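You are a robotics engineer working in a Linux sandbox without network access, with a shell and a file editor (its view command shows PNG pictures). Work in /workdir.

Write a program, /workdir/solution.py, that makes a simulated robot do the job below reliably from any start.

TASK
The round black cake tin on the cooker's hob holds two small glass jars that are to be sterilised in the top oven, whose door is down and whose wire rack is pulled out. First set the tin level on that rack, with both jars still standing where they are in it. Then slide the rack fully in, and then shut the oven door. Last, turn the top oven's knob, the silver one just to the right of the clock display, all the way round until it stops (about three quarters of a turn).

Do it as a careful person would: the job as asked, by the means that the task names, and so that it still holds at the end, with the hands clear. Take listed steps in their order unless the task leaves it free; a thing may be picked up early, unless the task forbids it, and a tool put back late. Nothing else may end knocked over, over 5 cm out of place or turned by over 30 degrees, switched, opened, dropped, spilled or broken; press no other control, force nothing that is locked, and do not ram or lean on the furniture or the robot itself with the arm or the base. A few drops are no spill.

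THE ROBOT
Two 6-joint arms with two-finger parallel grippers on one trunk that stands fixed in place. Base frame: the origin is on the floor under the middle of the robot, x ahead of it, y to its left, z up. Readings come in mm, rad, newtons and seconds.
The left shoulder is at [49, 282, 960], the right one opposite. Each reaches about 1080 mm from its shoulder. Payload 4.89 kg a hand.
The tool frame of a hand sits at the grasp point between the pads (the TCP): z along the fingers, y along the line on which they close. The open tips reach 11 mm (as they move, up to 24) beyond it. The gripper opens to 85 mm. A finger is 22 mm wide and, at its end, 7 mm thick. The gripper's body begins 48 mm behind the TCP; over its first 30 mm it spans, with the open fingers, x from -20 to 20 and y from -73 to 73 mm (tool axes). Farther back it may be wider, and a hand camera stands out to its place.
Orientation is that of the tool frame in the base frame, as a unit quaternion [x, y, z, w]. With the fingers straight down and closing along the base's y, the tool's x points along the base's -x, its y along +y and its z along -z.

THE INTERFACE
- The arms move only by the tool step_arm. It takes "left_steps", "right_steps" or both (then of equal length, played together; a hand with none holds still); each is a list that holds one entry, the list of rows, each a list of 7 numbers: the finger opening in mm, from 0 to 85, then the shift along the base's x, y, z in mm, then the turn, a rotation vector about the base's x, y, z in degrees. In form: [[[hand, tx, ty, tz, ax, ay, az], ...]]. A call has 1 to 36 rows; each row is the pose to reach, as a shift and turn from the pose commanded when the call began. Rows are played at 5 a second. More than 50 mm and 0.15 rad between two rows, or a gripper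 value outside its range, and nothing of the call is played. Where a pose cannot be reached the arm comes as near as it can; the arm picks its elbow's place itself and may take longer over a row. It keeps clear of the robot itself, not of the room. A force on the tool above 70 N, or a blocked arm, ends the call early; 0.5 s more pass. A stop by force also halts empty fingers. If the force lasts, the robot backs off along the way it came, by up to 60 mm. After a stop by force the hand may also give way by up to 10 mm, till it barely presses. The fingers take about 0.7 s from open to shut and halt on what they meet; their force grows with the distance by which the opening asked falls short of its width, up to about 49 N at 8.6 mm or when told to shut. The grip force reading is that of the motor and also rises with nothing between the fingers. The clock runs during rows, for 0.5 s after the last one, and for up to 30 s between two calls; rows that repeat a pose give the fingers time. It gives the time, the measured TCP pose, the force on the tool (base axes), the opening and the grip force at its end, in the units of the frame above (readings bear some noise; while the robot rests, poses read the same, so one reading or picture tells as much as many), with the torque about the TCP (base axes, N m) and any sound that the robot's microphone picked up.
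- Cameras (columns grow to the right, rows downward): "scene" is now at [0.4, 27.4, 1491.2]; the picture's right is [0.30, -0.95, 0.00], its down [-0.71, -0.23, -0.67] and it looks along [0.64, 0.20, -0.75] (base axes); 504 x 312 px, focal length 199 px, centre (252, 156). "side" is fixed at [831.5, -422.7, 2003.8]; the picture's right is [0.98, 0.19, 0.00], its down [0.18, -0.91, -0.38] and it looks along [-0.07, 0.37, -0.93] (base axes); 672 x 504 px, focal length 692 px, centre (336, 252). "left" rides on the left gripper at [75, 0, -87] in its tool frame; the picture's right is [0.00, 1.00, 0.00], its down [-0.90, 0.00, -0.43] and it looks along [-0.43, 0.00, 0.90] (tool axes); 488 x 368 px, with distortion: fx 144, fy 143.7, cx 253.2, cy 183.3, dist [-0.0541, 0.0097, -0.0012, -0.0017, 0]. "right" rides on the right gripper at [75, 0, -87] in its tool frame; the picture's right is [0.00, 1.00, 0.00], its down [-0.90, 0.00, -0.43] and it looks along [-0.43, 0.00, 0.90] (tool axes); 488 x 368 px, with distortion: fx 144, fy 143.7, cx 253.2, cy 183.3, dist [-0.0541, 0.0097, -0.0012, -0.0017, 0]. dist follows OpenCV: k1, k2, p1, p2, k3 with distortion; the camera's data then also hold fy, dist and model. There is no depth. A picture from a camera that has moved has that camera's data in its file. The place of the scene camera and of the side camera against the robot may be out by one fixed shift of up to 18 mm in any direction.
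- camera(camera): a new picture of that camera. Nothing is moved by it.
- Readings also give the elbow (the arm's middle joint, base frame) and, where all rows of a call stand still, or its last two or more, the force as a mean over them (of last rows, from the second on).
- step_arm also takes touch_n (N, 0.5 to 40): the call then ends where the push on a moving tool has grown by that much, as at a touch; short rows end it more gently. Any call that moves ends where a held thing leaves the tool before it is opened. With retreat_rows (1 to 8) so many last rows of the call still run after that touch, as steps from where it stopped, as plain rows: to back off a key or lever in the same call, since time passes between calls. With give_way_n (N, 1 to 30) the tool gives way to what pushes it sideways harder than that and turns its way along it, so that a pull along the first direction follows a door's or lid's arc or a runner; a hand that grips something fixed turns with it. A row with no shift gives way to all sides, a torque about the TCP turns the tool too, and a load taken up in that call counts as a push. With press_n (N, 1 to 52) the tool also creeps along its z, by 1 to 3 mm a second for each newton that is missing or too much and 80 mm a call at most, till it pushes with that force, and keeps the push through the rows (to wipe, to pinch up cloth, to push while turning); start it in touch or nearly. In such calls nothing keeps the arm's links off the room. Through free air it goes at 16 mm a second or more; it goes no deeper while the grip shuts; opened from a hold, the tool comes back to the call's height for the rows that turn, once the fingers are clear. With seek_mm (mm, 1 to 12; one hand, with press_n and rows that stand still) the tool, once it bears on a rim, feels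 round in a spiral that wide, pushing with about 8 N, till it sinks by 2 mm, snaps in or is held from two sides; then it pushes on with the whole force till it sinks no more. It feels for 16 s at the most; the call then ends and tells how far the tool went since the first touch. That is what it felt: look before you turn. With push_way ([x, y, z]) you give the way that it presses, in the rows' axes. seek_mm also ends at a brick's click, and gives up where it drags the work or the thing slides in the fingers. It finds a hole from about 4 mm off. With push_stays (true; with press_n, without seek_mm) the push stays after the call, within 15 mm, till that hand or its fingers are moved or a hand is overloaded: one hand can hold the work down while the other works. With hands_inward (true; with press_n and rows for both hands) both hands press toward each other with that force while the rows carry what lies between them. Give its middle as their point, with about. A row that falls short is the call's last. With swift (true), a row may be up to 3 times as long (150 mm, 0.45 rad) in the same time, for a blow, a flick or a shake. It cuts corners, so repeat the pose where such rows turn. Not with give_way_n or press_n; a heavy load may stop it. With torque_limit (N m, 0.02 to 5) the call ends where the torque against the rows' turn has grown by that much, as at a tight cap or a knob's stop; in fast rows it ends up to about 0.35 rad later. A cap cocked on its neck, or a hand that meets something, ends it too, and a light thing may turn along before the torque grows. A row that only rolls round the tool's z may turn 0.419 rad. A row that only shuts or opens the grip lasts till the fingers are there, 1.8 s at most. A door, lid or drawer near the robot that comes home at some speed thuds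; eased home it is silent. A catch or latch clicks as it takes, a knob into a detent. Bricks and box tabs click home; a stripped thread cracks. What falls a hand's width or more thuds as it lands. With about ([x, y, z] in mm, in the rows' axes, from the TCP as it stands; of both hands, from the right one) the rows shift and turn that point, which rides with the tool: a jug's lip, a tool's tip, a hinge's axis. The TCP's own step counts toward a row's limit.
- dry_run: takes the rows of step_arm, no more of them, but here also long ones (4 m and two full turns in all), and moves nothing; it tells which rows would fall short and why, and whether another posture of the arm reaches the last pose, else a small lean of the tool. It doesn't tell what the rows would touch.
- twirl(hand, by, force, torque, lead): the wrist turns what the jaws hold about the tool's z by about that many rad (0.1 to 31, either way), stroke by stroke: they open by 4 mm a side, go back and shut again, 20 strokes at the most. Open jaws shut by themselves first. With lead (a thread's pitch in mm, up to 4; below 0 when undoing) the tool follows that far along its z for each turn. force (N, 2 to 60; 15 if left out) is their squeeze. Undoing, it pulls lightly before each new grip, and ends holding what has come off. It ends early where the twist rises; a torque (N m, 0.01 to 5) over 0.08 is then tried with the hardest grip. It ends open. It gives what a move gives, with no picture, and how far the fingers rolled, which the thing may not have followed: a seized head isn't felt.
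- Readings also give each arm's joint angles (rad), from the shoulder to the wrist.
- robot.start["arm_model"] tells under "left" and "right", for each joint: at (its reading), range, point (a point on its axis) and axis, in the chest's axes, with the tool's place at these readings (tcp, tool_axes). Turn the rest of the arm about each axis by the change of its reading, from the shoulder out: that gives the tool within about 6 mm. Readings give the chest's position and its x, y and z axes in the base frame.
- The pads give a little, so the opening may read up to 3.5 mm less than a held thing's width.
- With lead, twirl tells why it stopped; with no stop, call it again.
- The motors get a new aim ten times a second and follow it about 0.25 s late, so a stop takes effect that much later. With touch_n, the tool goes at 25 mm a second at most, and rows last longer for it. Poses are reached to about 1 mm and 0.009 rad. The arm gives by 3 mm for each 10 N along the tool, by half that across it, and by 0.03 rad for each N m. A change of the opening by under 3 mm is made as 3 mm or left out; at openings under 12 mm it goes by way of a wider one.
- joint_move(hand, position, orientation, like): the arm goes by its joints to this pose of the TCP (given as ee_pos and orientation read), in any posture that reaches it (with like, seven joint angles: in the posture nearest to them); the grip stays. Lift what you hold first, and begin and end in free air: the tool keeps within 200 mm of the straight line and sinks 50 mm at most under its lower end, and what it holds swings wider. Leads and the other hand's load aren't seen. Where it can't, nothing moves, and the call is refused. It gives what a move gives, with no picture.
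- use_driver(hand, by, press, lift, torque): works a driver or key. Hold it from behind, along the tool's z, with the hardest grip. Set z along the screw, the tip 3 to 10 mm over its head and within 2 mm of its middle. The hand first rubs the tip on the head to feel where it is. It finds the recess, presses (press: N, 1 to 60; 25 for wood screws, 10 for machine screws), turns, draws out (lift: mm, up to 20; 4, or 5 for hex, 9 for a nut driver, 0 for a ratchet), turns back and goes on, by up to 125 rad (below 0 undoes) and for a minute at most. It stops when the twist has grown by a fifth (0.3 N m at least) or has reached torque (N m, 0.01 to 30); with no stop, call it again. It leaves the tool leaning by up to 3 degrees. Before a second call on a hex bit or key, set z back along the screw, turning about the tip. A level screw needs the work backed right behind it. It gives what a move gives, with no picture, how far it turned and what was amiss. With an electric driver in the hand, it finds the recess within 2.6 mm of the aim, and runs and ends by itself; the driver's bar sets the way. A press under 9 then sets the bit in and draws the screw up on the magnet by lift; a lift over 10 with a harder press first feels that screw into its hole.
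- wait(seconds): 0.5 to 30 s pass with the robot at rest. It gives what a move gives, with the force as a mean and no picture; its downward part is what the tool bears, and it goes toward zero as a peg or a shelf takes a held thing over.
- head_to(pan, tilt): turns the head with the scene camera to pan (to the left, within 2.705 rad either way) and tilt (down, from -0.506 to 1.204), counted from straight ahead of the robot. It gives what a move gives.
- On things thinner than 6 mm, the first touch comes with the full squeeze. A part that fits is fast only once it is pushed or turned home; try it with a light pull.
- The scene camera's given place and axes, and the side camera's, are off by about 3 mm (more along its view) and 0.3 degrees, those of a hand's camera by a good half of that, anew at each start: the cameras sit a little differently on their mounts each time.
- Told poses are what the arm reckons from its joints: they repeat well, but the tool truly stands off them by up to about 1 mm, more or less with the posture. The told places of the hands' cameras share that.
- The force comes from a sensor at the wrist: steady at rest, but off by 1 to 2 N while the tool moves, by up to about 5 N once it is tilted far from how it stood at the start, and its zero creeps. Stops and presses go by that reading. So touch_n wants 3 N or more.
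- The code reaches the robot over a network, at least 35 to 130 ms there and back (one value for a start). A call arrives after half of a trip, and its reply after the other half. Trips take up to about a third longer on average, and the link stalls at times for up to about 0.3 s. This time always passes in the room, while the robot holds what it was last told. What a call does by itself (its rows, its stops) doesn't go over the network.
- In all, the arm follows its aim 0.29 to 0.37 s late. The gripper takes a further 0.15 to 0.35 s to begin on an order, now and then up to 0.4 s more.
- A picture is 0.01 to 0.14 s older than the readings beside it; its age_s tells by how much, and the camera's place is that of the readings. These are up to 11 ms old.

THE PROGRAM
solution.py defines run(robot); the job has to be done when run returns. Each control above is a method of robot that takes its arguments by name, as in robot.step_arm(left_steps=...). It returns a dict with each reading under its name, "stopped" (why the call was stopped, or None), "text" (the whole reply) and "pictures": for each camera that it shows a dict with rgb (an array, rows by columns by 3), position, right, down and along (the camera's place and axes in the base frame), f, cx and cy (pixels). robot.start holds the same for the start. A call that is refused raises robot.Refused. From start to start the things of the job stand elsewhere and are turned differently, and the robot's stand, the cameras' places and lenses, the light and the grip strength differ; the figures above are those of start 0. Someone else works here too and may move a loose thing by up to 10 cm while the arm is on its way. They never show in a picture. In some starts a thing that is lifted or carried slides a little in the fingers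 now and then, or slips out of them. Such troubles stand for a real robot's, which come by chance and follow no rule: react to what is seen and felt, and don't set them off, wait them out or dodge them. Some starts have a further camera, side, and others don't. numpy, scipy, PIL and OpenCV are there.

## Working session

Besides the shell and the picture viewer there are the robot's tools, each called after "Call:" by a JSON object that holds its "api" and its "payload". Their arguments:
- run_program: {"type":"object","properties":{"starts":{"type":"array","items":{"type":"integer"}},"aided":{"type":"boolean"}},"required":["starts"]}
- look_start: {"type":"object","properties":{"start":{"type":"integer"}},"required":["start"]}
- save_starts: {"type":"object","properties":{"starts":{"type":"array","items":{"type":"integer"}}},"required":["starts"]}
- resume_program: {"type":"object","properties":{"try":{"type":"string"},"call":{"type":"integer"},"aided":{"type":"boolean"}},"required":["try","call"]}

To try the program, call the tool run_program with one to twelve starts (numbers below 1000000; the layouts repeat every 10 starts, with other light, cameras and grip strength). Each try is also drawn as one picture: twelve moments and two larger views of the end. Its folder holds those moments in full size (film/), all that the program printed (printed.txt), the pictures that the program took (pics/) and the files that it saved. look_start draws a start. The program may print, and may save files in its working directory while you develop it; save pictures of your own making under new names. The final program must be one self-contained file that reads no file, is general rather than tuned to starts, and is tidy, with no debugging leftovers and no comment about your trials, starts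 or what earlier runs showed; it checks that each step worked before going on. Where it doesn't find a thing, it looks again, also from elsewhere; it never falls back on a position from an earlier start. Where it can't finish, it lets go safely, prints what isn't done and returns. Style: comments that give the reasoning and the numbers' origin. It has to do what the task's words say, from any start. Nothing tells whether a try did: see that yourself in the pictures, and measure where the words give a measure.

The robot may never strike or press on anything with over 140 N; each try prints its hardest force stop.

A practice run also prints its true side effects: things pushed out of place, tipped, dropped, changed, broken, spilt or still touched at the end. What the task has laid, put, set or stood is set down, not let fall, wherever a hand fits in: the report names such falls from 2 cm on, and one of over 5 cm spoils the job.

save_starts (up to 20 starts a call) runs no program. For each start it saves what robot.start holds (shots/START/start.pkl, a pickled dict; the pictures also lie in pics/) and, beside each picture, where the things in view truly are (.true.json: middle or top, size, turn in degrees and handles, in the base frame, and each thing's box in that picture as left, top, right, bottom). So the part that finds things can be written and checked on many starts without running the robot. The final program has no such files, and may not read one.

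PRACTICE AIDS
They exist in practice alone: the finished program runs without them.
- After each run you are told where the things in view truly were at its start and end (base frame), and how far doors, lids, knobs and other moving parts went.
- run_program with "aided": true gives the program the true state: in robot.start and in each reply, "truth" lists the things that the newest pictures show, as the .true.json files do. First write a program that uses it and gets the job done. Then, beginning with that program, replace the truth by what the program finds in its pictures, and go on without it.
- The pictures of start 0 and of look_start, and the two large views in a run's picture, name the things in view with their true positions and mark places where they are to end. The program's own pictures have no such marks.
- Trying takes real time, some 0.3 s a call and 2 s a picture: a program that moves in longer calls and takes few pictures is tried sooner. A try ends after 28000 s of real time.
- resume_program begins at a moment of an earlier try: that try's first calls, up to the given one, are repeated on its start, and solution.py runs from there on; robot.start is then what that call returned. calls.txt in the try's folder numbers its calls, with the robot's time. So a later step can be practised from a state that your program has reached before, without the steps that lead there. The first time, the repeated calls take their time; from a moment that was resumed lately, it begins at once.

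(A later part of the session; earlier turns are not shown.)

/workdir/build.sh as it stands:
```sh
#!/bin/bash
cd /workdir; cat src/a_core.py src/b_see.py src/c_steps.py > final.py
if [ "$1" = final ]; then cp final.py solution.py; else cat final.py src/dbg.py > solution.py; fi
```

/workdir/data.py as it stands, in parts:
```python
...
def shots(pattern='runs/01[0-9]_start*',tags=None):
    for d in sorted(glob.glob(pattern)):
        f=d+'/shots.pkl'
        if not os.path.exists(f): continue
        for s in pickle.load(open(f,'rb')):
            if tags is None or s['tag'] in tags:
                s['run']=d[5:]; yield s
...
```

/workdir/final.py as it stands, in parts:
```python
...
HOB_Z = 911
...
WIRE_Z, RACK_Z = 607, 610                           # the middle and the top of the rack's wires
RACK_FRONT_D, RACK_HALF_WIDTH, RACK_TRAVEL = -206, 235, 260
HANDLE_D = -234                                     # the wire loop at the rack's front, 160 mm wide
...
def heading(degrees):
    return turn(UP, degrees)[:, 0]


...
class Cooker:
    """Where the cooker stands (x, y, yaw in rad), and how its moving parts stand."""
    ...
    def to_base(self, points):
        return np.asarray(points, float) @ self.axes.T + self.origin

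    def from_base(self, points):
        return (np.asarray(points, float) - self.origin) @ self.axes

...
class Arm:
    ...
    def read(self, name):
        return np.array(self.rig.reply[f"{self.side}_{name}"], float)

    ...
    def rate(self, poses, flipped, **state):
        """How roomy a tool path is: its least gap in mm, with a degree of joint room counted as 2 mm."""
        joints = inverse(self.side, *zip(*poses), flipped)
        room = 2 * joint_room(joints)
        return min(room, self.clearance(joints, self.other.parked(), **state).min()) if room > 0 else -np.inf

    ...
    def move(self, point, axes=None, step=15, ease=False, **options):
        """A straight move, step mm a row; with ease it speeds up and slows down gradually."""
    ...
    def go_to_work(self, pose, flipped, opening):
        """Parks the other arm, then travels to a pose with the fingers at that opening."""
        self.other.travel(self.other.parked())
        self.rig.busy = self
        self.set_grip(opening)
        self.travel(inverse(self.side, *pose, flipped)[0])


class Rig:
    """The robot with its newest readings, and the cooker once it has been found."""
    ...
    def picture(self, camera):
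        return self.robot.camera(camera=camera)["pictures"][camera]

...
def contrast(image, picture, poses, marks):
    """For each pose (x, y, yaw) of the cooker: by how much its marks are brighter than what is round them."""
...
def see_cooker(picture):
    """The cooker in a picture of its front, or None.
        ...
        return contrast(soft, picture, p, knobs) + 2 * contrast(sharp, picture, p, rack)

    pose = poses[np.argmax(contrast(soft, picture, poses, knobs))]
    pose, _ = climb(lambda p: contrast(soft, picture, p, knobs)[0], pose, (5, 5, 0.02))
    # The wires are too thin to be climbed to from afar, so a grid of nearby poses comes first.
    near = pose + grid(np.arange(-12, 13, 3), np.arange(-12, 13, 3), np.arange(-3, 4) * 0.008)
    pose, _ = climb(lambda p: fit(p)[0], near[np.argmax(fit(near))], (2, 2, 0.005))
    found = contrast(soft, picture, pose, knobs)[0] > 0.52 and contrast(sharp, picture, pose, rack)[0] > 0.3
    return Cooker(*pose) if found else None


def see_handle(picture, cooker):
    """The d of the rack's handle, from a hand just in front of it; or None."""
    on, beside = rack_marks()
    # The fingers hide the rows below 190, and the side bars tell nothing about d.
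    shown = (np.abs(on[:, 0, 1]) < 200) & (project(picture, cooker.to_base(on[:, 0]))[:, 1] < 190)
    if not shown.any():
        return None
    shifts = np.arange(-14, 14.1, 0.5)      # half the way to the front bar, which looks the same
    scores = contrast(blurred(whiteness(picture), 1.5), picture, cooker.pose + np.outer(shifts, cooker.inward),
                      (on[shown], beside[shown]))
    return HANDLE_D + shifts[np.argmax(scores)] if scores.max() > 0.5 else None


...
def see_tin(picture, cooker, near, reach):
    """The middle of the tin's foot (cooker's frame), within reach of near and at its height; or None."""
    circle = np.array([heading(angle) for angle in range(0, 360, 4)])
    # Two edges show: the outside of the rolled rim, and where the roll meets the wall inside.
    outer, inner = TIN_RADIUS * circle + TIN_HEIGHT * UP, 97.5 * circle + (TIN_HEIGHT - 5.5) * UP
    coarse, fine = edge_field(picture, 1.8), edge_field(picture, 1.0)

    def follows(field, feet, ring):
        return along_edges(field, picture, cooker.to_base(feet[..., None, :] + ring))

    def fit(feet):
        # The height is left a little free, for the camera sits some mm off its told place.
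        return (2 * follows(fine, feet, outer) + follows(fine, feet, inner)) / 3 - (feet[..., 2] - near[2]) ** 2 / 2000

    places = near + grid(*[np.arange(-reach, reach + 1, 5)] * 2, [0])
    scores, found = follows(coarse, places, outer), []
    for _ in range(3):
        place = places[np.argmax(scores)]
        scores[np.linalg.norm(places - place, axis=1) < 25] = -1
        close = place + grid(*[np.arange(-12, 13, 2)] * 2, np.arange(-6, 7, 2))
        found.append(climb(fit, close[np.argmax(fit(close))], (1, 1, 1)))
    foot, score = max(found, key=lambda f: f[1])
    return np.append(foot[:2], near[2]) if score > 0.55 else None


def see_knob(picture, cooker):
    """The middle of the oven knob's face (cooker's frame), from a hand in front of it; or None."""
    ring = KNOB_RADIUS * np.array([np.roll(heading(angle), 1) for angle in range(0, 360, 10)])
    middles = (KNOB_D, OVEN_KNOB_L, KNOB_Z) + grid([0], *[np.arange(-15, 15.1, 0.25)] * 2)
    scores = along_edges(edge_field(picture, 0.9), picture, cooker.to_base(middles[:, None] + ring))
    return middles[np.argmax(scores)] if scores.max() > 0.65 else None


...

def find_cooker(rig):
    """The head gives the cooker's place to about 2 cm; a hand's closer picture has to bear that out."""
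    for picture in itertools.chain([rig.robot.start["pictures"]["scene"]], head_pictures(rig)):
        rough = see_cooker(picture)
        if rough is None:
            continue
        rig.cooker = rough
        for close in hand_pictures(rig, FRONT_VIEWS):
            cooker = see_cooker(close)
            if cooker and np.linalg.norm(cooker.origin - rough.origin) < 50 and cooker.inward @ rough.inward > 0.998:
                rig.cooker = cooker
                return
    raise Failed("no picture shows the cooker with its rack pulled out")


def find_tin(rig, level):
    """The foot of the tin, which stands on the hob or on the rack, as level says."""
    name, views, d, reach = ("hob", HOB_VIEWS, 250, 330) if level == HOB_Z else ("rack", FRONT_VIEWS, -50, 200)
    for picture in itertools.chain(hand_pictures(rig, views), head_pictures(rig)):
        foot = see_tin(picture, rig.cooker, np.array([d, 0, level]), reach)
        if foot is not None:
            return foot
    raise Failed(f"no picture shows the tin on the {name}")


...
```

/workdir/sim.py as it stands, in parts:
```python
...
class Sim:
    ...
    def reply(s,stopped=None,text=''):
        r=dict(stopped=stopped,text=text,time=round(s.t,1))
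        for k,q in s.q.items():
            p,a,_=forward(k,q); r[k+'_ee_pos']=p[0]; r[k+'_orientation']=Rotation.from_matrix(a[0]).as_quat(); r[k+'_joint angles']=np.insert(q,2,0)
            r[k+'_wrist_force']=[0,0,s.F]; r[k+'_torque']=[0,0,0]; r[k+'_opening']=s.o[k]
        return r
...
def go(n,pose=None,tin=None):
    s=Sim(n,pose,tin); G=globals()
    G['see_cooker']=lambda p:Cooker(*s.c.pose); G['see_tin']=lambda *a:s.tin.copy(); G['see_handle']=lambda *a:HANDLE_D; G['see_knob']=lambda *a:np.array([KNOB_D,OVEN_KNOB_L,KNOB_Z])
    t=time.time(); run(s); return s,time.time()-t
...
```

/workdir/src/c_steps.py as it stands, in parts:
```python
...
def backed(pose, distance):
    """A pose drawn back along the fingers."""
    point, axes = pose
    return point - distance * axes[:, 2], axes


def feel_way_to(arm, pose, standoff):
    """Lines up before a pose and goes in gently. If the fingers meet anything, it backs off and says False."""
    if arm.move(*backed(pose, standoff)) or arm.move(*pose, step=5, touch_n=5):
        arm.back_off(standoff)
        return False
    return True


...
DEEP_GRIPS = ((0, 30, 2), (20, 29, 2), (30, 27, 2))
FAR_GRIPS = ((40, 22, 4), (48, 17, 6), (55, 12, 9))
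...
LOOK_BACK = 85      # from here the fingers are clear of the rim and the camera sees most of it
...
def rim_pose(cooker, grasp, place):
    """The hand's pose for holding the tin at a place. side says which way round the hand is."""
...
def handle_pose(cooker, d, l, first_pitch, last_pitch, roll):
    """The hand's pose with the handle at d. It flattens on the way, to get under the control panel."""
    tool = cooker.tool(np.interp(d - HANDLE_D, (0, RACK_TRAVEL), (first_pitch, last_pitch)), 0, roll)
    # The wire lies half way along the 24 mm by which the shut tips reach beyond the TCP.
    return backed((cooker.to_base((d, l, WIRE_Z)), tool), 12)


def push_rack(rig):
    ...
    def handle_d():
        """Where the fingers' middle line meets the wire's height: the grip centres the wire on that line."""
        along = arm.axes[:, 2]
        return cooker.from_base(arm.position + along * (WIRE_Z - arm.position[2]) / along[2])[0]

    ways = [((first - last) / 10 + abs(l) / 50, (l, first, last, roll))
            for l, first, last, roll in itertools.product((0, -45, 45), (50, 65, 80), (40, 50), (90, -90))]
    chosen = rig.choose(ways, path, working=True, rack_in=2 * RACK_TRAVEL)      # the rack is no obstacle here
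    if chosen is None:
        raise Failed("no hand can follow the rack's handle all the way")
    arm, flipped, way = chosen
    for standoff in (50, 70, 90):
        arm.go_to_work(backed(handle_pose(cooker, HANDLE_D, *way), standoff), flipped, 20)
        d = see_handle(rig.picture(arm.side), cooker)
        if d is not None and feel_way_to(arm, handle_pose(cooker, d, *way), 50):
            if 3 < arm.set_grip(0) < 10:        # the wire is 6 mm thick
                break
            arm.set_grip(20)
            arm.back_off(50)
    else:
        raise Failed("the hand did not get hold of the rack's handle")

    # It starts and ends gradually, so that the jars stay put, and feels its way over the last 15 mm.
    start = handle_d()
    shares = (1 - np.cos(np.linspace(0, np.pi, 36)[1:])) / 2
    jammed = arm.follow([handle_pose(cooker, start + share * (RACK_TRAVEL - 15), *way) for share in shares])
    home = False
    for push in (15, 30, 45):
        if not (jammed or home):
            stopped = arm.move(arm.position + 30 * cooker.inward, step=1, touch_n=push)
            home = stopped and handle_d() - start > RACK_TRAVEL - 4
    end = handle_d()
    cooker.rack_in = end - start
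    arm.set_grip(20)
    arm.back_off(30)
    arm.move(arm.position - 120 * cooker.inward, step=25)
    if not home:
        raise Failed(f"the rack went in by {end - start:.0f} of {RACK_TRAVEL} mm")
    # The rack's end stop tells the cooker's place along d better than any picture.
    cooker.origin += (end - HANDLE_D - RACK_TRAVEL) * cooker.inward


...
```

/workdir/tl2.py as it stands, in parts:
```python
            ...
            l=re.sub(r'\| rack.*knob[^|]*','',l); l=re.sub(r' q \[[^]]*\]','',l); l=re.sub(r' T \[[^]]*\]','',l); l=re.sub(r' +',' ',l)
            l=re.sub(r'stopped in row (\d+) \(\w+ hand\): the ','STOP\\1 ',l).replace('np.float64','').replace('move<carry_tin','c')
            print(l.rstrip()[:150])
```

```bash
cd /workdir && grep -c thud runs/01[467]_*/log.txt; for r in runs/017_*; do echo == $r; awk '/see_handle/{f=1} f' $r/log.txt | grep 'push_rack\|shut_door\|turn_knob\|see_knob' | grep -v 'set_grip<push\|move<push_rack  *. 6 ' | sed -e 's/ q \[[^]]*\]//' -e 's/  */ /g' -e 's/stopped in row/STOP/' | cut -c1-140; done
```

```text
runs/014_start0/log.txt:0
runs/014_start1/log.txt:0
runs/014_start2/log.txt:0
runs/014_start3/log.txt:1
runs/016_start0/log.txt:0
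runs/016_start12/log.txt:0
runs/016_start2/log.txt:0
runs/016_start3/log.txt:1
runs/017_start4/log.txt:1
runs/017_start5/log.txt:0
runs/017_start6/log.txt:0
runs/017_start7/log.txt:0
runs/017_start8/log.txt:0
runs/017_start9/log.txt:0
== runs/017_start4
push_rack r 36 t 93.0 p [4.5, -2.1, 615.2] F [-4.2, -7.0, 0.1] T [0.1, 0.1, 0.16] o 5.6 
move<push_rack r 31 t 97.8 p [20.0, -2.4, 615.3] F [-1.6, -1.5, 0.4] T [0.02, -0.06, 0.05] o 5.6 ['heard: thud', 'STOP 21 (right hand): the 
shut_door r 36 t 124.9 p [-59.0, -0.1, 783.3] F [-12.9, -0.7, 5.3] T [0.07, -0.13, 0.24] o 0.0 
move<shut_door r 25 t 129.6 p [-36.8, 0.4, 778.7] F [-2.6, -1.3, 1.7] T [0.09, 0.09, 0.26] o 0.0 ['heard: click', 'STOP 21 (right hand): the
 see_knob [ -28. -174.5 842.2] cpu 0.1
roll<turn_knob r 10 t 141.3 p [-87.9, -175.7, 842.0] F [-0.2, -3.7, -0.2] T [-0.07, 0.04, 0.53] o 50.0 
 see_knob [ -28. -179.2 843.2] cpu 0.1
set_grip<turn_knob r 2 t 146.9 p [-36.3, -176.3, 843.1] F [-4.0, -1.6, 0.1] T [-0.12, 0.09, 0.63] o 29.6 
roll<turn_knob r 27 t 154.5 p [-35.7, -174.7, 842.1] F [-1.0, 3.0, -0.2] T [0.01, -0.25, 0.67] o 29.6 
roll<turn_knob r 19 t 158.4 p [-35.7, -175.9, 842.1] F [-0.2, -4.8, 0.7] T [0.08, 0.36, 0.61] o 29.2 ['STOP 13 (right hand): the torque grew
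roll<turn_knob r 3 t 159.7 p [-35.6, -175.9, 842.1] F [0.1, -3.4, 0.0] T [-0.45, -0.33, 0.29] o 29.2 
set_grip<turn_knob r 2 t 161.1 p [-35.6, -175.9, 842.2] F [0.3, -3.3, -0.4] T [-0.06, 0.02, 0.47] o 50.0 
== runs/017_start5
push_rack r 36 t 154.3 p [-0.4, -2.2, 616.2] F [-4.2, -5.6, 0.6] T [0.13, 0.04, 0.04] o 5.5 
move<push_rack r 31 t 159.2 p [16.4, -2.3, 616.3] F [-2.2, -3.0, -0.5] T [0.13, -0.1, 0.2] o 5.5 ['STOP 22 (right hand): the force on the to
shut_door r 36 t 185.8 p [-59.2, -1.2, 777.8] F [-11.8, -2.4, -1.3] T [-0.07, 0.01, -0.08] o 0.0 
move<shut_door r 25 t 190.6 p [-36.7, -0.3, 779.4] F [-1.8, -1.2, 0.3] T [-0.09, -0.1, 0.0] o 0.0 ['heard: click', 'STOP 21 (right hand): th
 see_knob [ -28. -176.5 845.2] cpu 0.1
roll<turn_knob r 10 t 202.6 p [-87.5, -174.9, 841.8] F [-1.0, 0.6, -0.9] T [-0.1, -0.32, -0.02] o 50.8 
 see_knob [ -28. -176.8 839.5] cpu 0.1
set_grip<turn_knob r 2 t 208.5 p [-35.1, -176.7, 841.7] F [-2.3, -0.5, -0.8] T [-0.22, -0.05, -0.59] o 29.6 
roll<turn_knob r 27 t 214.6 p [-34.9, -176.8, 841.9] F [-0.2, -0.4, -0.8] T [-0.09, -1.02, -0.02] o 29.6 
roll<turn_knob r 19 t 218.2 p [-34.9, -176.4, 842.1] F [-0.7, 0.0, -0.8] T [-0.19, -0.37, -0.08] o 29.3 ['STOP 14 (right hand): the torque g
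roll<turn_knob r 3 t 219.6 p [-34.8, -176.4, 842.1] F [-0.3, 1.2, -0.6] T [-0.79, -0.3, -0.13] o 29.3 
set_grip<turn_knob r 2 t 221.1 p [-34.8, -176.4, 842.1] F [0.1, 1.0, -0.9] T [-0.12, -0.28, -0.09] o 49.6 
== runs/017_start6
push_rack r 36 t 103.6 p [4.5, 0.1, 616.2] F [-6.2, 1.6, -0.6] T [0.0, 0.1, 0.25] o 5.6 
move<push_rack r 32 t 109.0 p [22.1, 0.2, 616.3] F [1.6, -0.4, -1.9] T [-0.11, 0.12, 0.04] o 5.6 ['STOP 24 (right hand): the force on the to
shut_door r 36 t 133.7 p [-56.9, 0.5, 788.8] F [-6.2, 1.8, 7.0] T [-0.02, -0.36, -0.02] o 0.0 
move<shut_door r 25 t 138.4 p [-37.3, 0.2, 778.2] F [0.3, 0.1, -2.9] T [-0.02, -0.22, 0.05] o 0.0 ['heard: click', 'STOP 21 (right hand): th
 see_knob [ -28. -175. 842.5] cpu 0.1
roll<turn_knob r 10 t 150.7 p [-88.4, -174.6, 842.1] F [1.3, 0.3, -5.2] T [-0.04, -0.76, 0.02] o 50.0 
 see_knob [ -28. -176.5 842.2] cpu 0.1
set_grip<turn_knob r 2 t 156.6 p [-35.6, -176.2, 842.9] F [3.8, 0.8, -3.9] T [0.07, -0.86, 0.36] o 29.6 
roll<turn_knob r 27 t 164.4 p [-35.0, -175.3, 842.3] F [3.8, 2.8, -6.1] T [0.01, -1.27, 0.01] o 29.6 
roll<turn_knob r 19 t 168.0 p [-35.0, -175.8, 842.4] F [1.6, 1.9, -5.0] T [0.01, -0.43, 0.04] o 29.6 ['STOP 13 (right hand): the torque grew
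roll<turn_knob r 3 t 169.3 p [-34.9, -175.9, 842.3] F [1.8, 0.5, -5.0] T [-0.64, -0.87, -0.1] o 29.6 
set_grip<turn_knob r 2 t 170.9 p [-35.0, -176.0, 842.3] F [1.6, 0.6, -5.2] T [-0.04, -0.77, -0.02] o 50.0 
== runs/017_start7
push_rack r 36 t 107.7 p [3.3, -1.7, 616.8] F [-3.9, -4.4, 3.5] T [-0.03, 0.19, 0.17] o 5.7 
move<push_rack r 31 t 112.6 p [19.7, -2.0, 617.0] F [-2.2, -1.8, 3.7] T [-0.02, 0.23, 0.06] o 5.7 ['STOP 22 (right hand): the force on the t
shut_door r 36 t 137.8 p [-58.0, 0.3, 786.3] F [-1.3, -0.3, 4.7] T [-0.03, 0.31, -0.01] o 0.0 
move<shut_door r 25 t 142.8 p [-35.6, 0.3, 777.8] F [-0.3, 0.4, 2.4] T [-0.06, 0.3, -0.02] o 0.0 ['heard: click', 'STOP 22 (right hand): the
 see_knob [ -28. -173.8 839.8] cpu 0.1
roll<turn_knob r 10 t 154.5 p [-87.8, -175.1, 842.1] F [-0.9, -1.4, 4.6] T [-0.02, 0.69, 0.22] o 49.8 
 see_knob [ -28. -174. 843.5] cpu 0.2
set_grip<turn_knob r 2 t 160.2 p [-35.6, -174.0, 841.3] F [0.1, -0.4, 5.7] T [-0.01, 0.91, -0.18] o 29.6 
roll<turn_knob r 27 t 169.1 p [-35.4, -173.3, 840.7] F [4.2, 1.2, 4.8] T [0.1, 0.31, 0.27] o 29.6 
roll<turn_knob r 19 t 173.0 p [-35.4, -174.0, 840.5] F [-1.3, -0.1, 4.9] T [0.18, 0.97, 0.31] o 29.3 ['STOP 14 (right hand): the torque grew
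roll<turn_knob r 3 t 175.2 p [-35.1, -174.1, 840.5] F [-1.1, -0.7, 4.8] T [-0.65, 1.04, 0.43] o 29.3 
set_grip<turn_knob r 2 t 177.8 p [-35.3, -174.0, 841.7] F [-0.4, -1.3, 4.6] T [-0.02, 0.71, 0.23] o 50.2 
== runs/017_start8
push_rack r 36 t 139.8 p [2.9, -2.9, 616.2] F [-12.8, -4.5, -1.1] T [-0.02, -0.31, -0.09] o 5.6 
move<push_rack r 31 t 145.2 p [21.0, -2.8, 616.1] F [-5.1, -1.4, -0.9] T [-0.12, -0.34, -0.14] o 5.6 ['STOP 24 (right hand): the force on th
shut_door r 36 t 170.5 p [-57.9, -0.3, 781.7] F [-14.8, 1.1, -8.9] T [-0.17, -0.32, -0.35] o 0.0 
move<shut_door r 25 t 175.2 p [-36.6, 0.6, 778.4] F [-6.6, 2.4, 0.6] T [-0.2, -0.44, -0.29] o 0.0 ['heard: click', 'STOP 21 (right hand): th
 see_knob [ -28. -175.2 842. ] cpu 0.1
roll<turn_knob r 10 t 187.6 p [-88.0, -174.3, 841.4] F [-5.7, 3.4, -1.0] T [-0.01, -0.08, -0.48] o 49.6 
 see_knob [ -28. -175.5 842.8] cpu 0.1
set_grip<turn_knob r 2 t 193.4 p [-36.1, -175.4, 842.2] F [-5.5, 5.4, 0.8] T [0.06, 0.14, -0.84] o 29.6 
roll<turn_knob r 27 t 201.6 p [-35.6, -175.1, 841.7] F [-5.9, 6.7, -0.7] T [-0.1, 0.66, -0.49] o 29.6 
roll<turn_knob r 19 t 206.8 p [-35.4, -175.7, 841.6] F [-4.7, 3.7, -0.3] T [0.17, -0.26, -0.57] o 29.1 ['STOP 14 (right hand): the torque gr
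roll<turn_knob r 3 t 208.1 p [-35.4, -175.7, 841.5] F [-5.7, 3.8, -0.4] T [-0.71, 0.04, -0.58] o 29.1 
set_grip<turn_knob r 2 t 209.7 p [-35.4, -175.7, 841.5] F [-5.8, 3.3, -0.1] T [-0.01, 0.04, -0.5] o 49.9 
== runs/017_start9
push_rack r 36 t 101.3 p [5.0, -1.5, 615.2] F [-9.6, -3.9, -2.8] T [-0.04, -0.3, 0.01] o 5.6 
move<push_rack r 32 t 106.8 p [22.3, -1.4, 615.4] F [-3.6, -2.6, -2.6] T [0.08, -0.2, 0.06] o 5.6 ['STOP 25 (right hand): the force on the t
shut_door r 36 t 132.3 p [-61.3, -1.3, 778.6] F [-12.0, -2.0, -11.9] T [0.03, -0.21, 0.03] o 0.0 
move<shut_door r 25 t 137.0 p [-37.3, -0.1, 778.6] F [-2.2, -0.2, -2.8] T [0.01, -0.48, 0.08] o 0.0 ['heard: click', 'STOP 21 (right hand): 
 see_knob [ -28. -177.2 843.5] cpu 0.1
roll<turn_knob r 10 t 149.0 p [-87.6, -175.8, 842.5] F [0.3, -2.2, -5.3] T [-0.01, -0.71, 0.28] o 50.4 
 see_knob [ -28. -178.5 842.8] cpu 0.1
set_grip<turn_knob r 2 t 154.6 p [-35.8, -178.1, 843.0] F [0.5, -4.0, -5.0] T [0.01, -0.92, 0.88] o 29.6 
roll<turn_knob r 27 t 163.4 p [-35.5, -177.6, 842.3] F [1.2, -2.1, -4.4] T [0.08, -0.62, 0.3] o 29.6 
roll<turn_knob r 19 t 166.7 p [-35.3, -177.9, 842.3] F [-0.3, -2.3, -3.3] T [0.25, -0.2, 0.6] o 29.2 ['STOP 14 (right hand): the torque grew
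roll<turn_knob r 3 t 168.0 p [-35.3, -177.9, 842.3] F [0.5, -2.0, -5.0] T [-0.71, -0.65, 0.28] o 29.2 
set_grip<turn_knob r 2 t 169.4 p [-35.3, -177.9, 842.3] F [0.1, -2.3, -5.0] T [-0.05, -0.66, 0.27] o 50.0 
```

View /workdir/runs/017_start5/film.png

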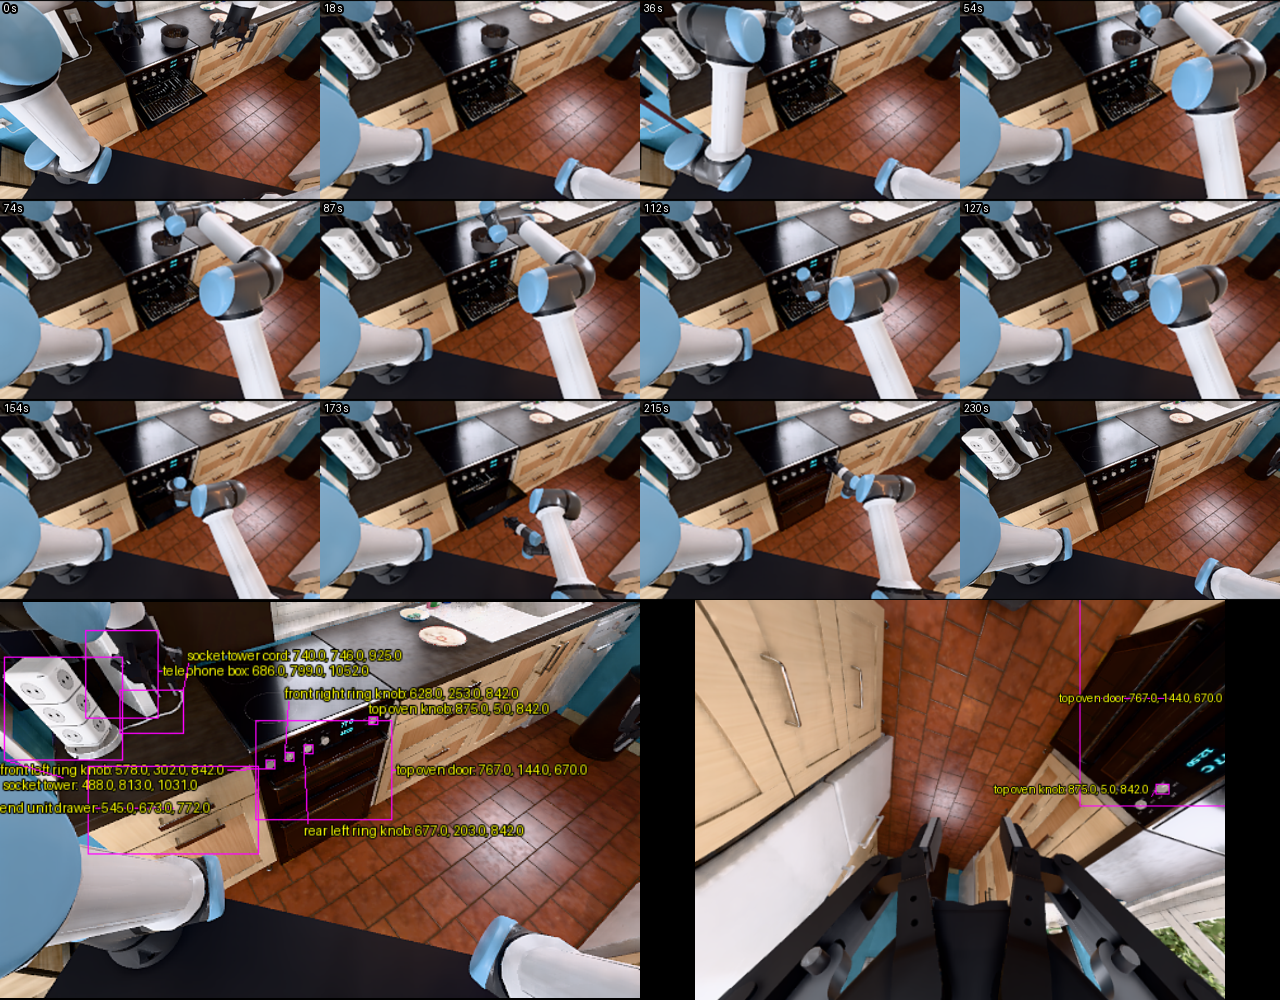

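```bash
cd /workdir && python - <<'E'
import re
p='src/c_steps.py'; s=open(p).read()
s=s.replace("""    # The wire lies half way along the 24 mm by which the shut tips reach beyond the TCP.
    return backed((cooker.to_base((d, l, WIRE_Z)), tool), 12)""","""    # The tips, 24 mm beyond the TCP, go only 9 mm past the wire, or the far one would meet the front bar.
    return backed((cooker.to_base((d, l, WIRE_Z)), tool), 24 - 9)""")
s=s.replace("""    for standoff in (50, 70, 90):
        arm.go_to_work(backed(handle_pose(cooker, HANDLE_D, *way), standoff), flipped, 20)
        d = see_handle(rig.picture(arm.side), cooker)
        if d is not None and feel_way_to(arm, handle_pose(cooker, d, *way), 50):""","""    # A second picture has the same camera error as the first, so further tries aim a little to either side.
    for standoff, shift in ((50, 0), (70, -4), (90, 4)):
        arm.go_to_work(backed(handle_pose(cooker, HANDLE_D, *way), standoff), flipped, 20)
        d = see_handle(rig.picture(arm.side), cooker)
        if d is not None and feel_way_to(arm, handle_pose(cooker, d + shift, *way), 50):""")
s=s.replace("""    home = False
    for push in (15, 30, 45):
        if not (jammed or home):
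            stopped = arm.move(arm.position + 30 * cooker.inward, step=1, touch_n=push)
            home = stopped and handle_d() - start > RACK_TRAVEL - 4
    end = handle_d()
""","""    home = False
    # A stop short of the full travel is tried harder. It counts if it holds, as the grip may have nudged the rack.
    for push, shortfall in ((15, 4), (30, 4), (45, 10)):
        if not (jammed or home):
            stopped = arm.move(arm.position + 30 * cooker.inward, step=1, touch_n=push)
            home = stopped and handle_d() - start > RACK_TRAVEL - shortfall
    end = handle_d()
""")
open(p,'w').write(s)
E
./build.sh; cat sim.py | head -80; grep -n "touch_n=push" -B3 -A3 final.py
```

```text
"""Kinematic stand-in for the robot: perfect perception, no physics. Exercises planning and routes."""
import pickle,json,sys,os,time
os.makedirs('/tmp/simw',exist_ok=True)
src=open('/workdir/solution.py').read(); os.chdir('/tmp/simw'); exec(src.replace("open('log.txt','w')","open(f'log{os.getpid()}.txt','w')"))
class Refused(Exception): pass
class Sim:
    Refused=Refused
    def __init__(s,n,pose=None,tin=None):
        s.start=pickle.load(open(f'/workdir/shots/{n}/start.pkl','rb'))
        th=sum([json.load(open(f'/workdir/shots/{n}/pics/000_{c}.true.json'))['things'] for c in ['side','scene'] if os.path.exists(f'/workdir/shots/{n}/pics/000_{c}.true.json')],[])
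        s.c=_true_cooker(th); s.tin=s.c.from_base([t for t in th if t['name']=='cake tin'][0]['centre'])*[1,1,0]+[0,0,HOB_Z]
        if pose is not None: s.c=Cooker(*pose)
        if tin is not None: s.tin=np.array([*tin,HOB_Z],float)
        s.q={k:np.delete(s.start[k+'_joint angles'],2).astype(float) for k in('left','right')}; s.o=dict(left=85,right=85); s.t=0; s.hold=None; s.F=0; s.calls=0; s.inside=False
    def reply(s,stopped=None,text=''):
        r=dict(stopped=stopped,text=text,time=round(s.t,1))
        for k,q in s.q.items():
            p,a,_=forward(k,q); r[k+'_ee_pos']=p[0]; r[k+'_orientation']=Rotation.from_matrix(a[0]).as_quat(); r[k+'_joint angles']=np.insert(q,2,0)
            r[k+'_wrist_force']=[0,0,s.F]; r[k+'_torque']=[0,0,0]; r[k+'_opening']=s.o[k]
        return r
    def camera(s,camera): return dict(pictures={camera:None})
    def head_to(s,**k): return s.reply()
    def joint_move(s,hand,position,orientation,like): s.q[hand]=np.delete(like,2); s.t+=1.5; return s.reply()
    def step_arm(s,touch_n=None,torque_limit=None,**k):
        (key,(rows,)),=k.items(); side=key[:-6]; s.calls+=1
        if len(rows)>36: raise Refused('rows')
        p0,a0,_=forward(side,s.q[side]); p0,a0=p0[0],a0[0]; last=np.zeros(6); stopped=None; text=''
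        for row in np.array(rows):
            R=Rotation.from_rotvec(row[4:],degrees=True); d=(R*Rotation.from_rotvec(last[3:],degrees=True).inv()).as_rotvec()
            rollonly=np.linalg.norm(np.cross(d,a0[:,2]))<0.01
            if np.linalg.norm(row[1:4]-last[:3])>50 or np.linalg.norm(d)>(0.419 if rollonly else 0.15): raise Refused(f'row too long {row} {last}')
            last=row[1:]; p,a=p0+row[1:4],R.as_matrix()@a0; c=s.c.from_base(p); s.t+=.2
            if s.hold=='tin':
                foot=s.c.from_base(p+a@s.off); lev=HOB_Z if foot[2]>HOB_Z-20 and foot[0]>40 else RACK_Z
                s.F=-5.7 if foot[2]>lev+2 else 5
                if foot[2]<lev-1: stopped='touch'; break
                s.tin=np.append(foot[:2],lev)
            if s.hold=='rack' and s.c.from_base(p+12*a[:,2])[0]>HANDLE_D+260.5: stopped='touch'; break
            if s.hold=='door' and touch_n and c[0]>-36.5 and c[2]>700: stopped='touch'; text='click'; break
            q=inverse(side,p,a,s.q[side][4]<0)[0]
            if np.isnan(q).any() or np.abs(q-s.q[side]).max()>0.5 or (q<LIMITS[:,0]).any() or (q>LIMITS[:,1]).any(): raise Refused(f'IK {np.degrees(q)} {np.degrees(s.q[side])}')
            if s.hold=='knob' and torque_limit and abs(q[5]-s.roll0)>np.radians(284): stopped='torque'; break
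            s.q[side]=q
            if row[0]>0: s.o[side]=row[0]; s.hold=None; s.F=0
            elif s.hold is None:
                if np.linalg.norm(c-s.tin)<130 and not s.inside: s.hold,s.o[side],s.off='tin',7,a.T@(s.c.to_base(s.tin)-p)
                elif abs(c[0]+240)<20 and abs(c[2]-615)<10: s.hold,s.o[side],s.inside='rack',5.6,True
                elif np.linalg.norm(c-(-36,-175,842))<8: s.hold,s.o[side],s.roll0='knob',29.6,q[5]
                else: s.hold,s.o[side]='door',0
        s.t+=.5
        return s.reply(stopped,text)
def go(n,pose=None,tin=None):
    s=Sim(n,pose,tin); G=globals()
    G['see_cooker']=lambda p:Cooker(*s.c.pose); G['see_tin']=lambda *a:s.tin.copy(); G['see_handle']=lambda *a:HANDLE_D; G['see_knob']=lambda *a:np.array([KNOB_D,OVEN_KNOB_L,KNOB_Z])
    t=time.time(); run(s); return s,time.time()-t
if __name__=='__main__':
    n=int(sys.argv[1]); s,t=go(n); _LOG.flush()
    print('== layout',n,'time',round(s.t),'calls',s.calls,'cpu',round(t),'tin',s.tin.round())
    print(''.join(l for l in open(_LOG.name) if 'choose' in l or ('route' in l and ('] 2 len' not in l))))
883-    # A stop short of the full travel is tried harder. It counts if it holds, as the grip may have nudged the rack.
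884-    for push, shortfall in ((15, 4), (30, 4), (45, 10)):
885-        if not (jammed or home):
886:            stopped = arm.move(arm.position + 30 * cooker.inward, step=1, touch_n=push)
887-            home = stopped and handle_d() - start > RACK_TRAVEL - shortfall
888-    end = handle_d()
889-    cooker.rack_in = end - start
--
932-    clicked = shut = False
933-    for push in (25, 45):
934-        if not (jammed or shut):
935:            arm.move(arm.position + 35 * cooker.inward, step=1.5, touch_n=push)
936-            clicked = clicked or "click" in rig.reply["text"]
937-            # The catch has to be heard, and the door has to be upright to within a degree, 4 mm.
938-            shut = clicked and (door_pose(cooker, 90, *way)[0] - arm.position) @ cooker.inward < 4
```

```bash
cd /workdir && sed -i 's/((15, 4), (30, 4), (45, 10))/((15, 4), (30, 4), (40, 10))/; s/for push in (25, 45):/for push in (25, 40):/' src/c_steps.py && ./build.sh && grep -n "touch_n\|torque_limit" final.py && nproc && cat > moved.py <<'E'
import sys,io,contextlib
exec(open('/workdir/sim.py').read().split("if __name__")[0])
n=int(sys.argv[1]); base=Sim(n).tin[:2]
for ang in range(0,360,45):
    t=base+100*heading(ang)[:2]
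    t[0]=max(t[0],60); t[1]=np.clip(t[1],-260,260)
    buf=io.StringIO()
    with contextlib.redirect_stdout(buf): s,cpu=go(n,tin=t)
    print(n,ang,t.round(),'cpu',round(cpu),'t',round(s.t),buf.getvalue().strip()[:90],flush=True)
E
(for n in 0 1 2 3 4 5 6 7 8 9; do echo $n; done) | OMP_NUM_THREADS=1 timeout 560 xargs -P 4 -I{} python moved.py {} > moved.txt 2>&1; sort moved.txt | grep -v "The tin is in the oven" ; wc -l moved.txt
```

```text
681:    if arm.move(*backed(pose, standoff)) or arm.move(*pose, step=5, touch_n=5):
786:            if arm.move(*pose, touch_n=3.5) or load() < HANGING or abs(arm.read("opening") - opening) > 0.6:
798:        arm.move(*rim_pose(cooker, grasp, stages[1][0]), touch_n=20)
799:    arm.move(arm.position - (where()[2] - level + 10) * UP, step=2.5, touch_n=4)
886:            stopped = arm.move(arm.position + 30 * cooker.inward, step=1, touch_n=push)
935:            arm.move(arm.position + 35 * cooker.inward, step=1.5, touch_n=push)
981:            stopped = (quick > 0 and arm.roll(quick, 10, torque_limit=limit)) or arm.roll(45, 2.5, torque_limit=limit)
2
8 270 [ 176. -241.] cpu 0 t 8 Stopped, because no hand reaches both the tin and the rack. Not done: set the tin on the r
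8 315 [ 247. -211.] cpu 0 t 8 Stopped, because no hand reaches both the tin and the rack. Not done: set the tin on the r
80 moved.txt
```

```bash
cd /workdir && cat > reach8.py <<'E'
import sys
exec(open('/workdir/sim.py').read().split("if __name__")[0])
for t in ((176,-241),(247,-211),(230,-190),(176,-220)):
    s=Sim(8,tin=t); rig=Rig(s); rig.cooker=s.c; rig.reply=s.reply()
    ok=[]
    for g in itertools.product(range(0,360,15),(1,-1),DEEP_GRIPS+FAR_GRIPS):
        p=rim_pose(rig.cooker,g,(*s.tin,0))
        for arm in rig.arms.values():
            for fl in (False,True):
                r=arm.rate([p],fl,working=True); r2=arm.rate([backed(p,LOOK_BACK),p],fl,working=True)
                if r>0: ok.append((arm.side[0],fl,g[0],g[1],g[2][0],round(r),round(max(r2,-1))))
    print(t,s.c.to_base(s.tin).round(),ok)
E
python reach8.py
```

```text
(176, -241) [1134.   30.  911.] []
(247, -211) [1163.  101.  911.] []
(230, -190) [1136.  104.  911.] []
(176, -220) [1119.   45.  911.] []
```

```bash
cd /workdir && cat > margins.py <<'E'
import re,numpy as np,data
src=open('final.py').read()
src=src.replace("    return np.append(foot[:2], near[2]) if score > 0.55 else None","    return np.append(foot[:2], near[2]), sorted([round(f[1],2) for f in found if np.linalg.norm(f[0]-foot)>10 or f[0] is foot],reverse=True)")
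src=src.replace("    return Cooker(*pose) if found else None","    return Cooker(*pose), contrast(soft, picture, pose, knobs)[0], contrast(sharp, picture, pose, rack)[0]")
src=src.replace("    return HANDLE_D + shifts[np.argmax(scores)] if scores.max() > 0.5 else None","    return scores.max()")
src=src.replace("    return middles[np.argmax(scores)] if scores.max() > 0.65 else None","    return scores.max()")
exec(src)
import sys,collections
out=collections.defaultdict(list)
for s in data.shots(sys.argv[1]):
    tag=s['tag']; c=Cooker(*s['cooker']) if s['cooker'] is not None else None
    tin=[t for t in s['truth'] if t['name']=='cake tin']
    if 'push_rack' in tag: out['handle'].append(round(float(see_handle(s['pic'],c)),2))
    elif 'turn_knob' in tag: out['knob'].append(round(float(see_knob(s['pic'],c)),2))
    elif 'find_cooker' in tag:
        r=see_cooker(s['pic']); out['cooker '+s['cam'][0]].append((round(float(r[1]),2),round(float(r[2]),2)))
    elif tin:
        true=c.from_base(tin[0]['centre']); lev=HOB_Z if true[2]>800 else RACK_Z; true[2]=lev
        if 'find_tin' in tag: f,sc=see_tin(s['pic'],c,np.array([250,0,lev]),330)
        else: f,sc=see_tin(s['pic'],c,true+[7,-6,0],130)
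        out['tin '+tag[:9]+str(lev)].append((float(sc[0]),float(sc[1]) if len(sc)>1 else 0,round(float(np.linalg.norm(f-true)))))
for k,v in out.items(): print(k,sorted(v))
E
python margins.py 'runs/01[467]_start*'
```

```text
cooker r [(1.33, 0.91), (1.34, 0.91), (1.34, 0.98), (1.35, 0.86), (1.35, 1.04), (1.42, 1.12), (1.44, 1.16), (1.46, 1.18), (1.48, 1.08), (1.48, 1.14), (1.49, 1.09), (1.5, 1.17), (1.51, 1.12), (1.51, 1.13)]
tin hand_pict911 [(0.71, 0.59, 10), (0.72, 0.55, 2), (0.72, 0.56, 10), (0.73, 0.59, 8), (0.74, 0.51, 7), (0.75, 0.55, 4), (0.75, 0.55, 7), (0.76, 0.57, 11), (0.77, 0.54, 8), (0.77, 0.59, 1), (0.77, 0.6, 4), (0.77, 0.6, 9), (0.78, 0.6, 2), (0.85, 0.45, 1)]
tin move_tin911 [(0.68, 0.47, 0), (0.69, 0.4, 1), (0.7, 0.4, 1), (0.7, 0.41, 0), (0.72, 0.46, 1), (0.73, 0.34, 2), (0.74, 0.43, 1), (0.74, 0.48, 1), (0.75, 0.48, 2), (0.76, 0.33, 1), (0.76, 0.51, 2), (0.77, 0.33, 2), (0.77, 0.52, 3), (0.79, 0.24, 1), (0.79, 0.25, 2), (0.8, 0.53, 3), (0.81, 0.42, 2), (0.81, 0.48, 2), (0.82, 0.29, 3), (0.83, 0.44, 3), (0.83, 0.47, 4), (0.83, 0.49, 3), (0.83, 0.55, 1), (0.83, 0.55, 1), (0.84, 0.32, 1), (0.85, 0.48, 3), (0.85, 0.5, 2), (0.87, 0.45, 3)]
tin move_tin610 [(0.0, 0.0, 200), (0.0, 0.0, 200), (0.0, 0.0, 200), (0.0, 0.0, 200), (0.0, 0.0, 200), (0.0, 0.0, 200), (0.14, 0.14, 124), (0.17, 0.16, 86), (0.26, 0.23, 140), (0.6, 0.26, 2), (0.6, 0.37, 3), (0.61, 0.33, 2), (0.64, 0.35, 2), (0.66, 0.33, 1), (0.67, 0.34, 1), (0.67, 0.4, 2), (0.7, 0.42, 15), (0.74, 0.36, 4), (0.78, 0.37, 1), (0.78, 0.48, 2), (0.8, 0.28, 2), (0.81, 0.27, 2), (0.82, 0.49, 1), (0.83, 0.5, 1), (0.85, 0.39, 3)]
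handle [1.16, 1.17, 1.18, 1.21, 1.22, 1.22, 1.24, 1.24, 1.25, 1.26, 1.29, 1.29, 1.31, 1.37, 1.41]
knob [0.92, 0.93, 0.93, 0.93, 0.93, 0.93, 0.93, 0.93, 0.93, 0.94, 0.94, 0.95, 0.95, 0.95, 0.95, 0.95, 0.95, 0.96, 0.96, 0.96, 0.96, 0.96, 0.96, 0.96, 0.96, 0.97]
tin hand_pict610 [(0.4, 0.35, 220), (0.42, 0.39, 205), (0.44, 0.34, 222), (0.44, 0.37, 195), (0.45, 0.35, 199), (0.46, 0.36, 194), (0.46, 0.39, 183), (0.47, 0.46, 186), (0.47, 0.46, 222), (0.5, 0.48, 184)]
```

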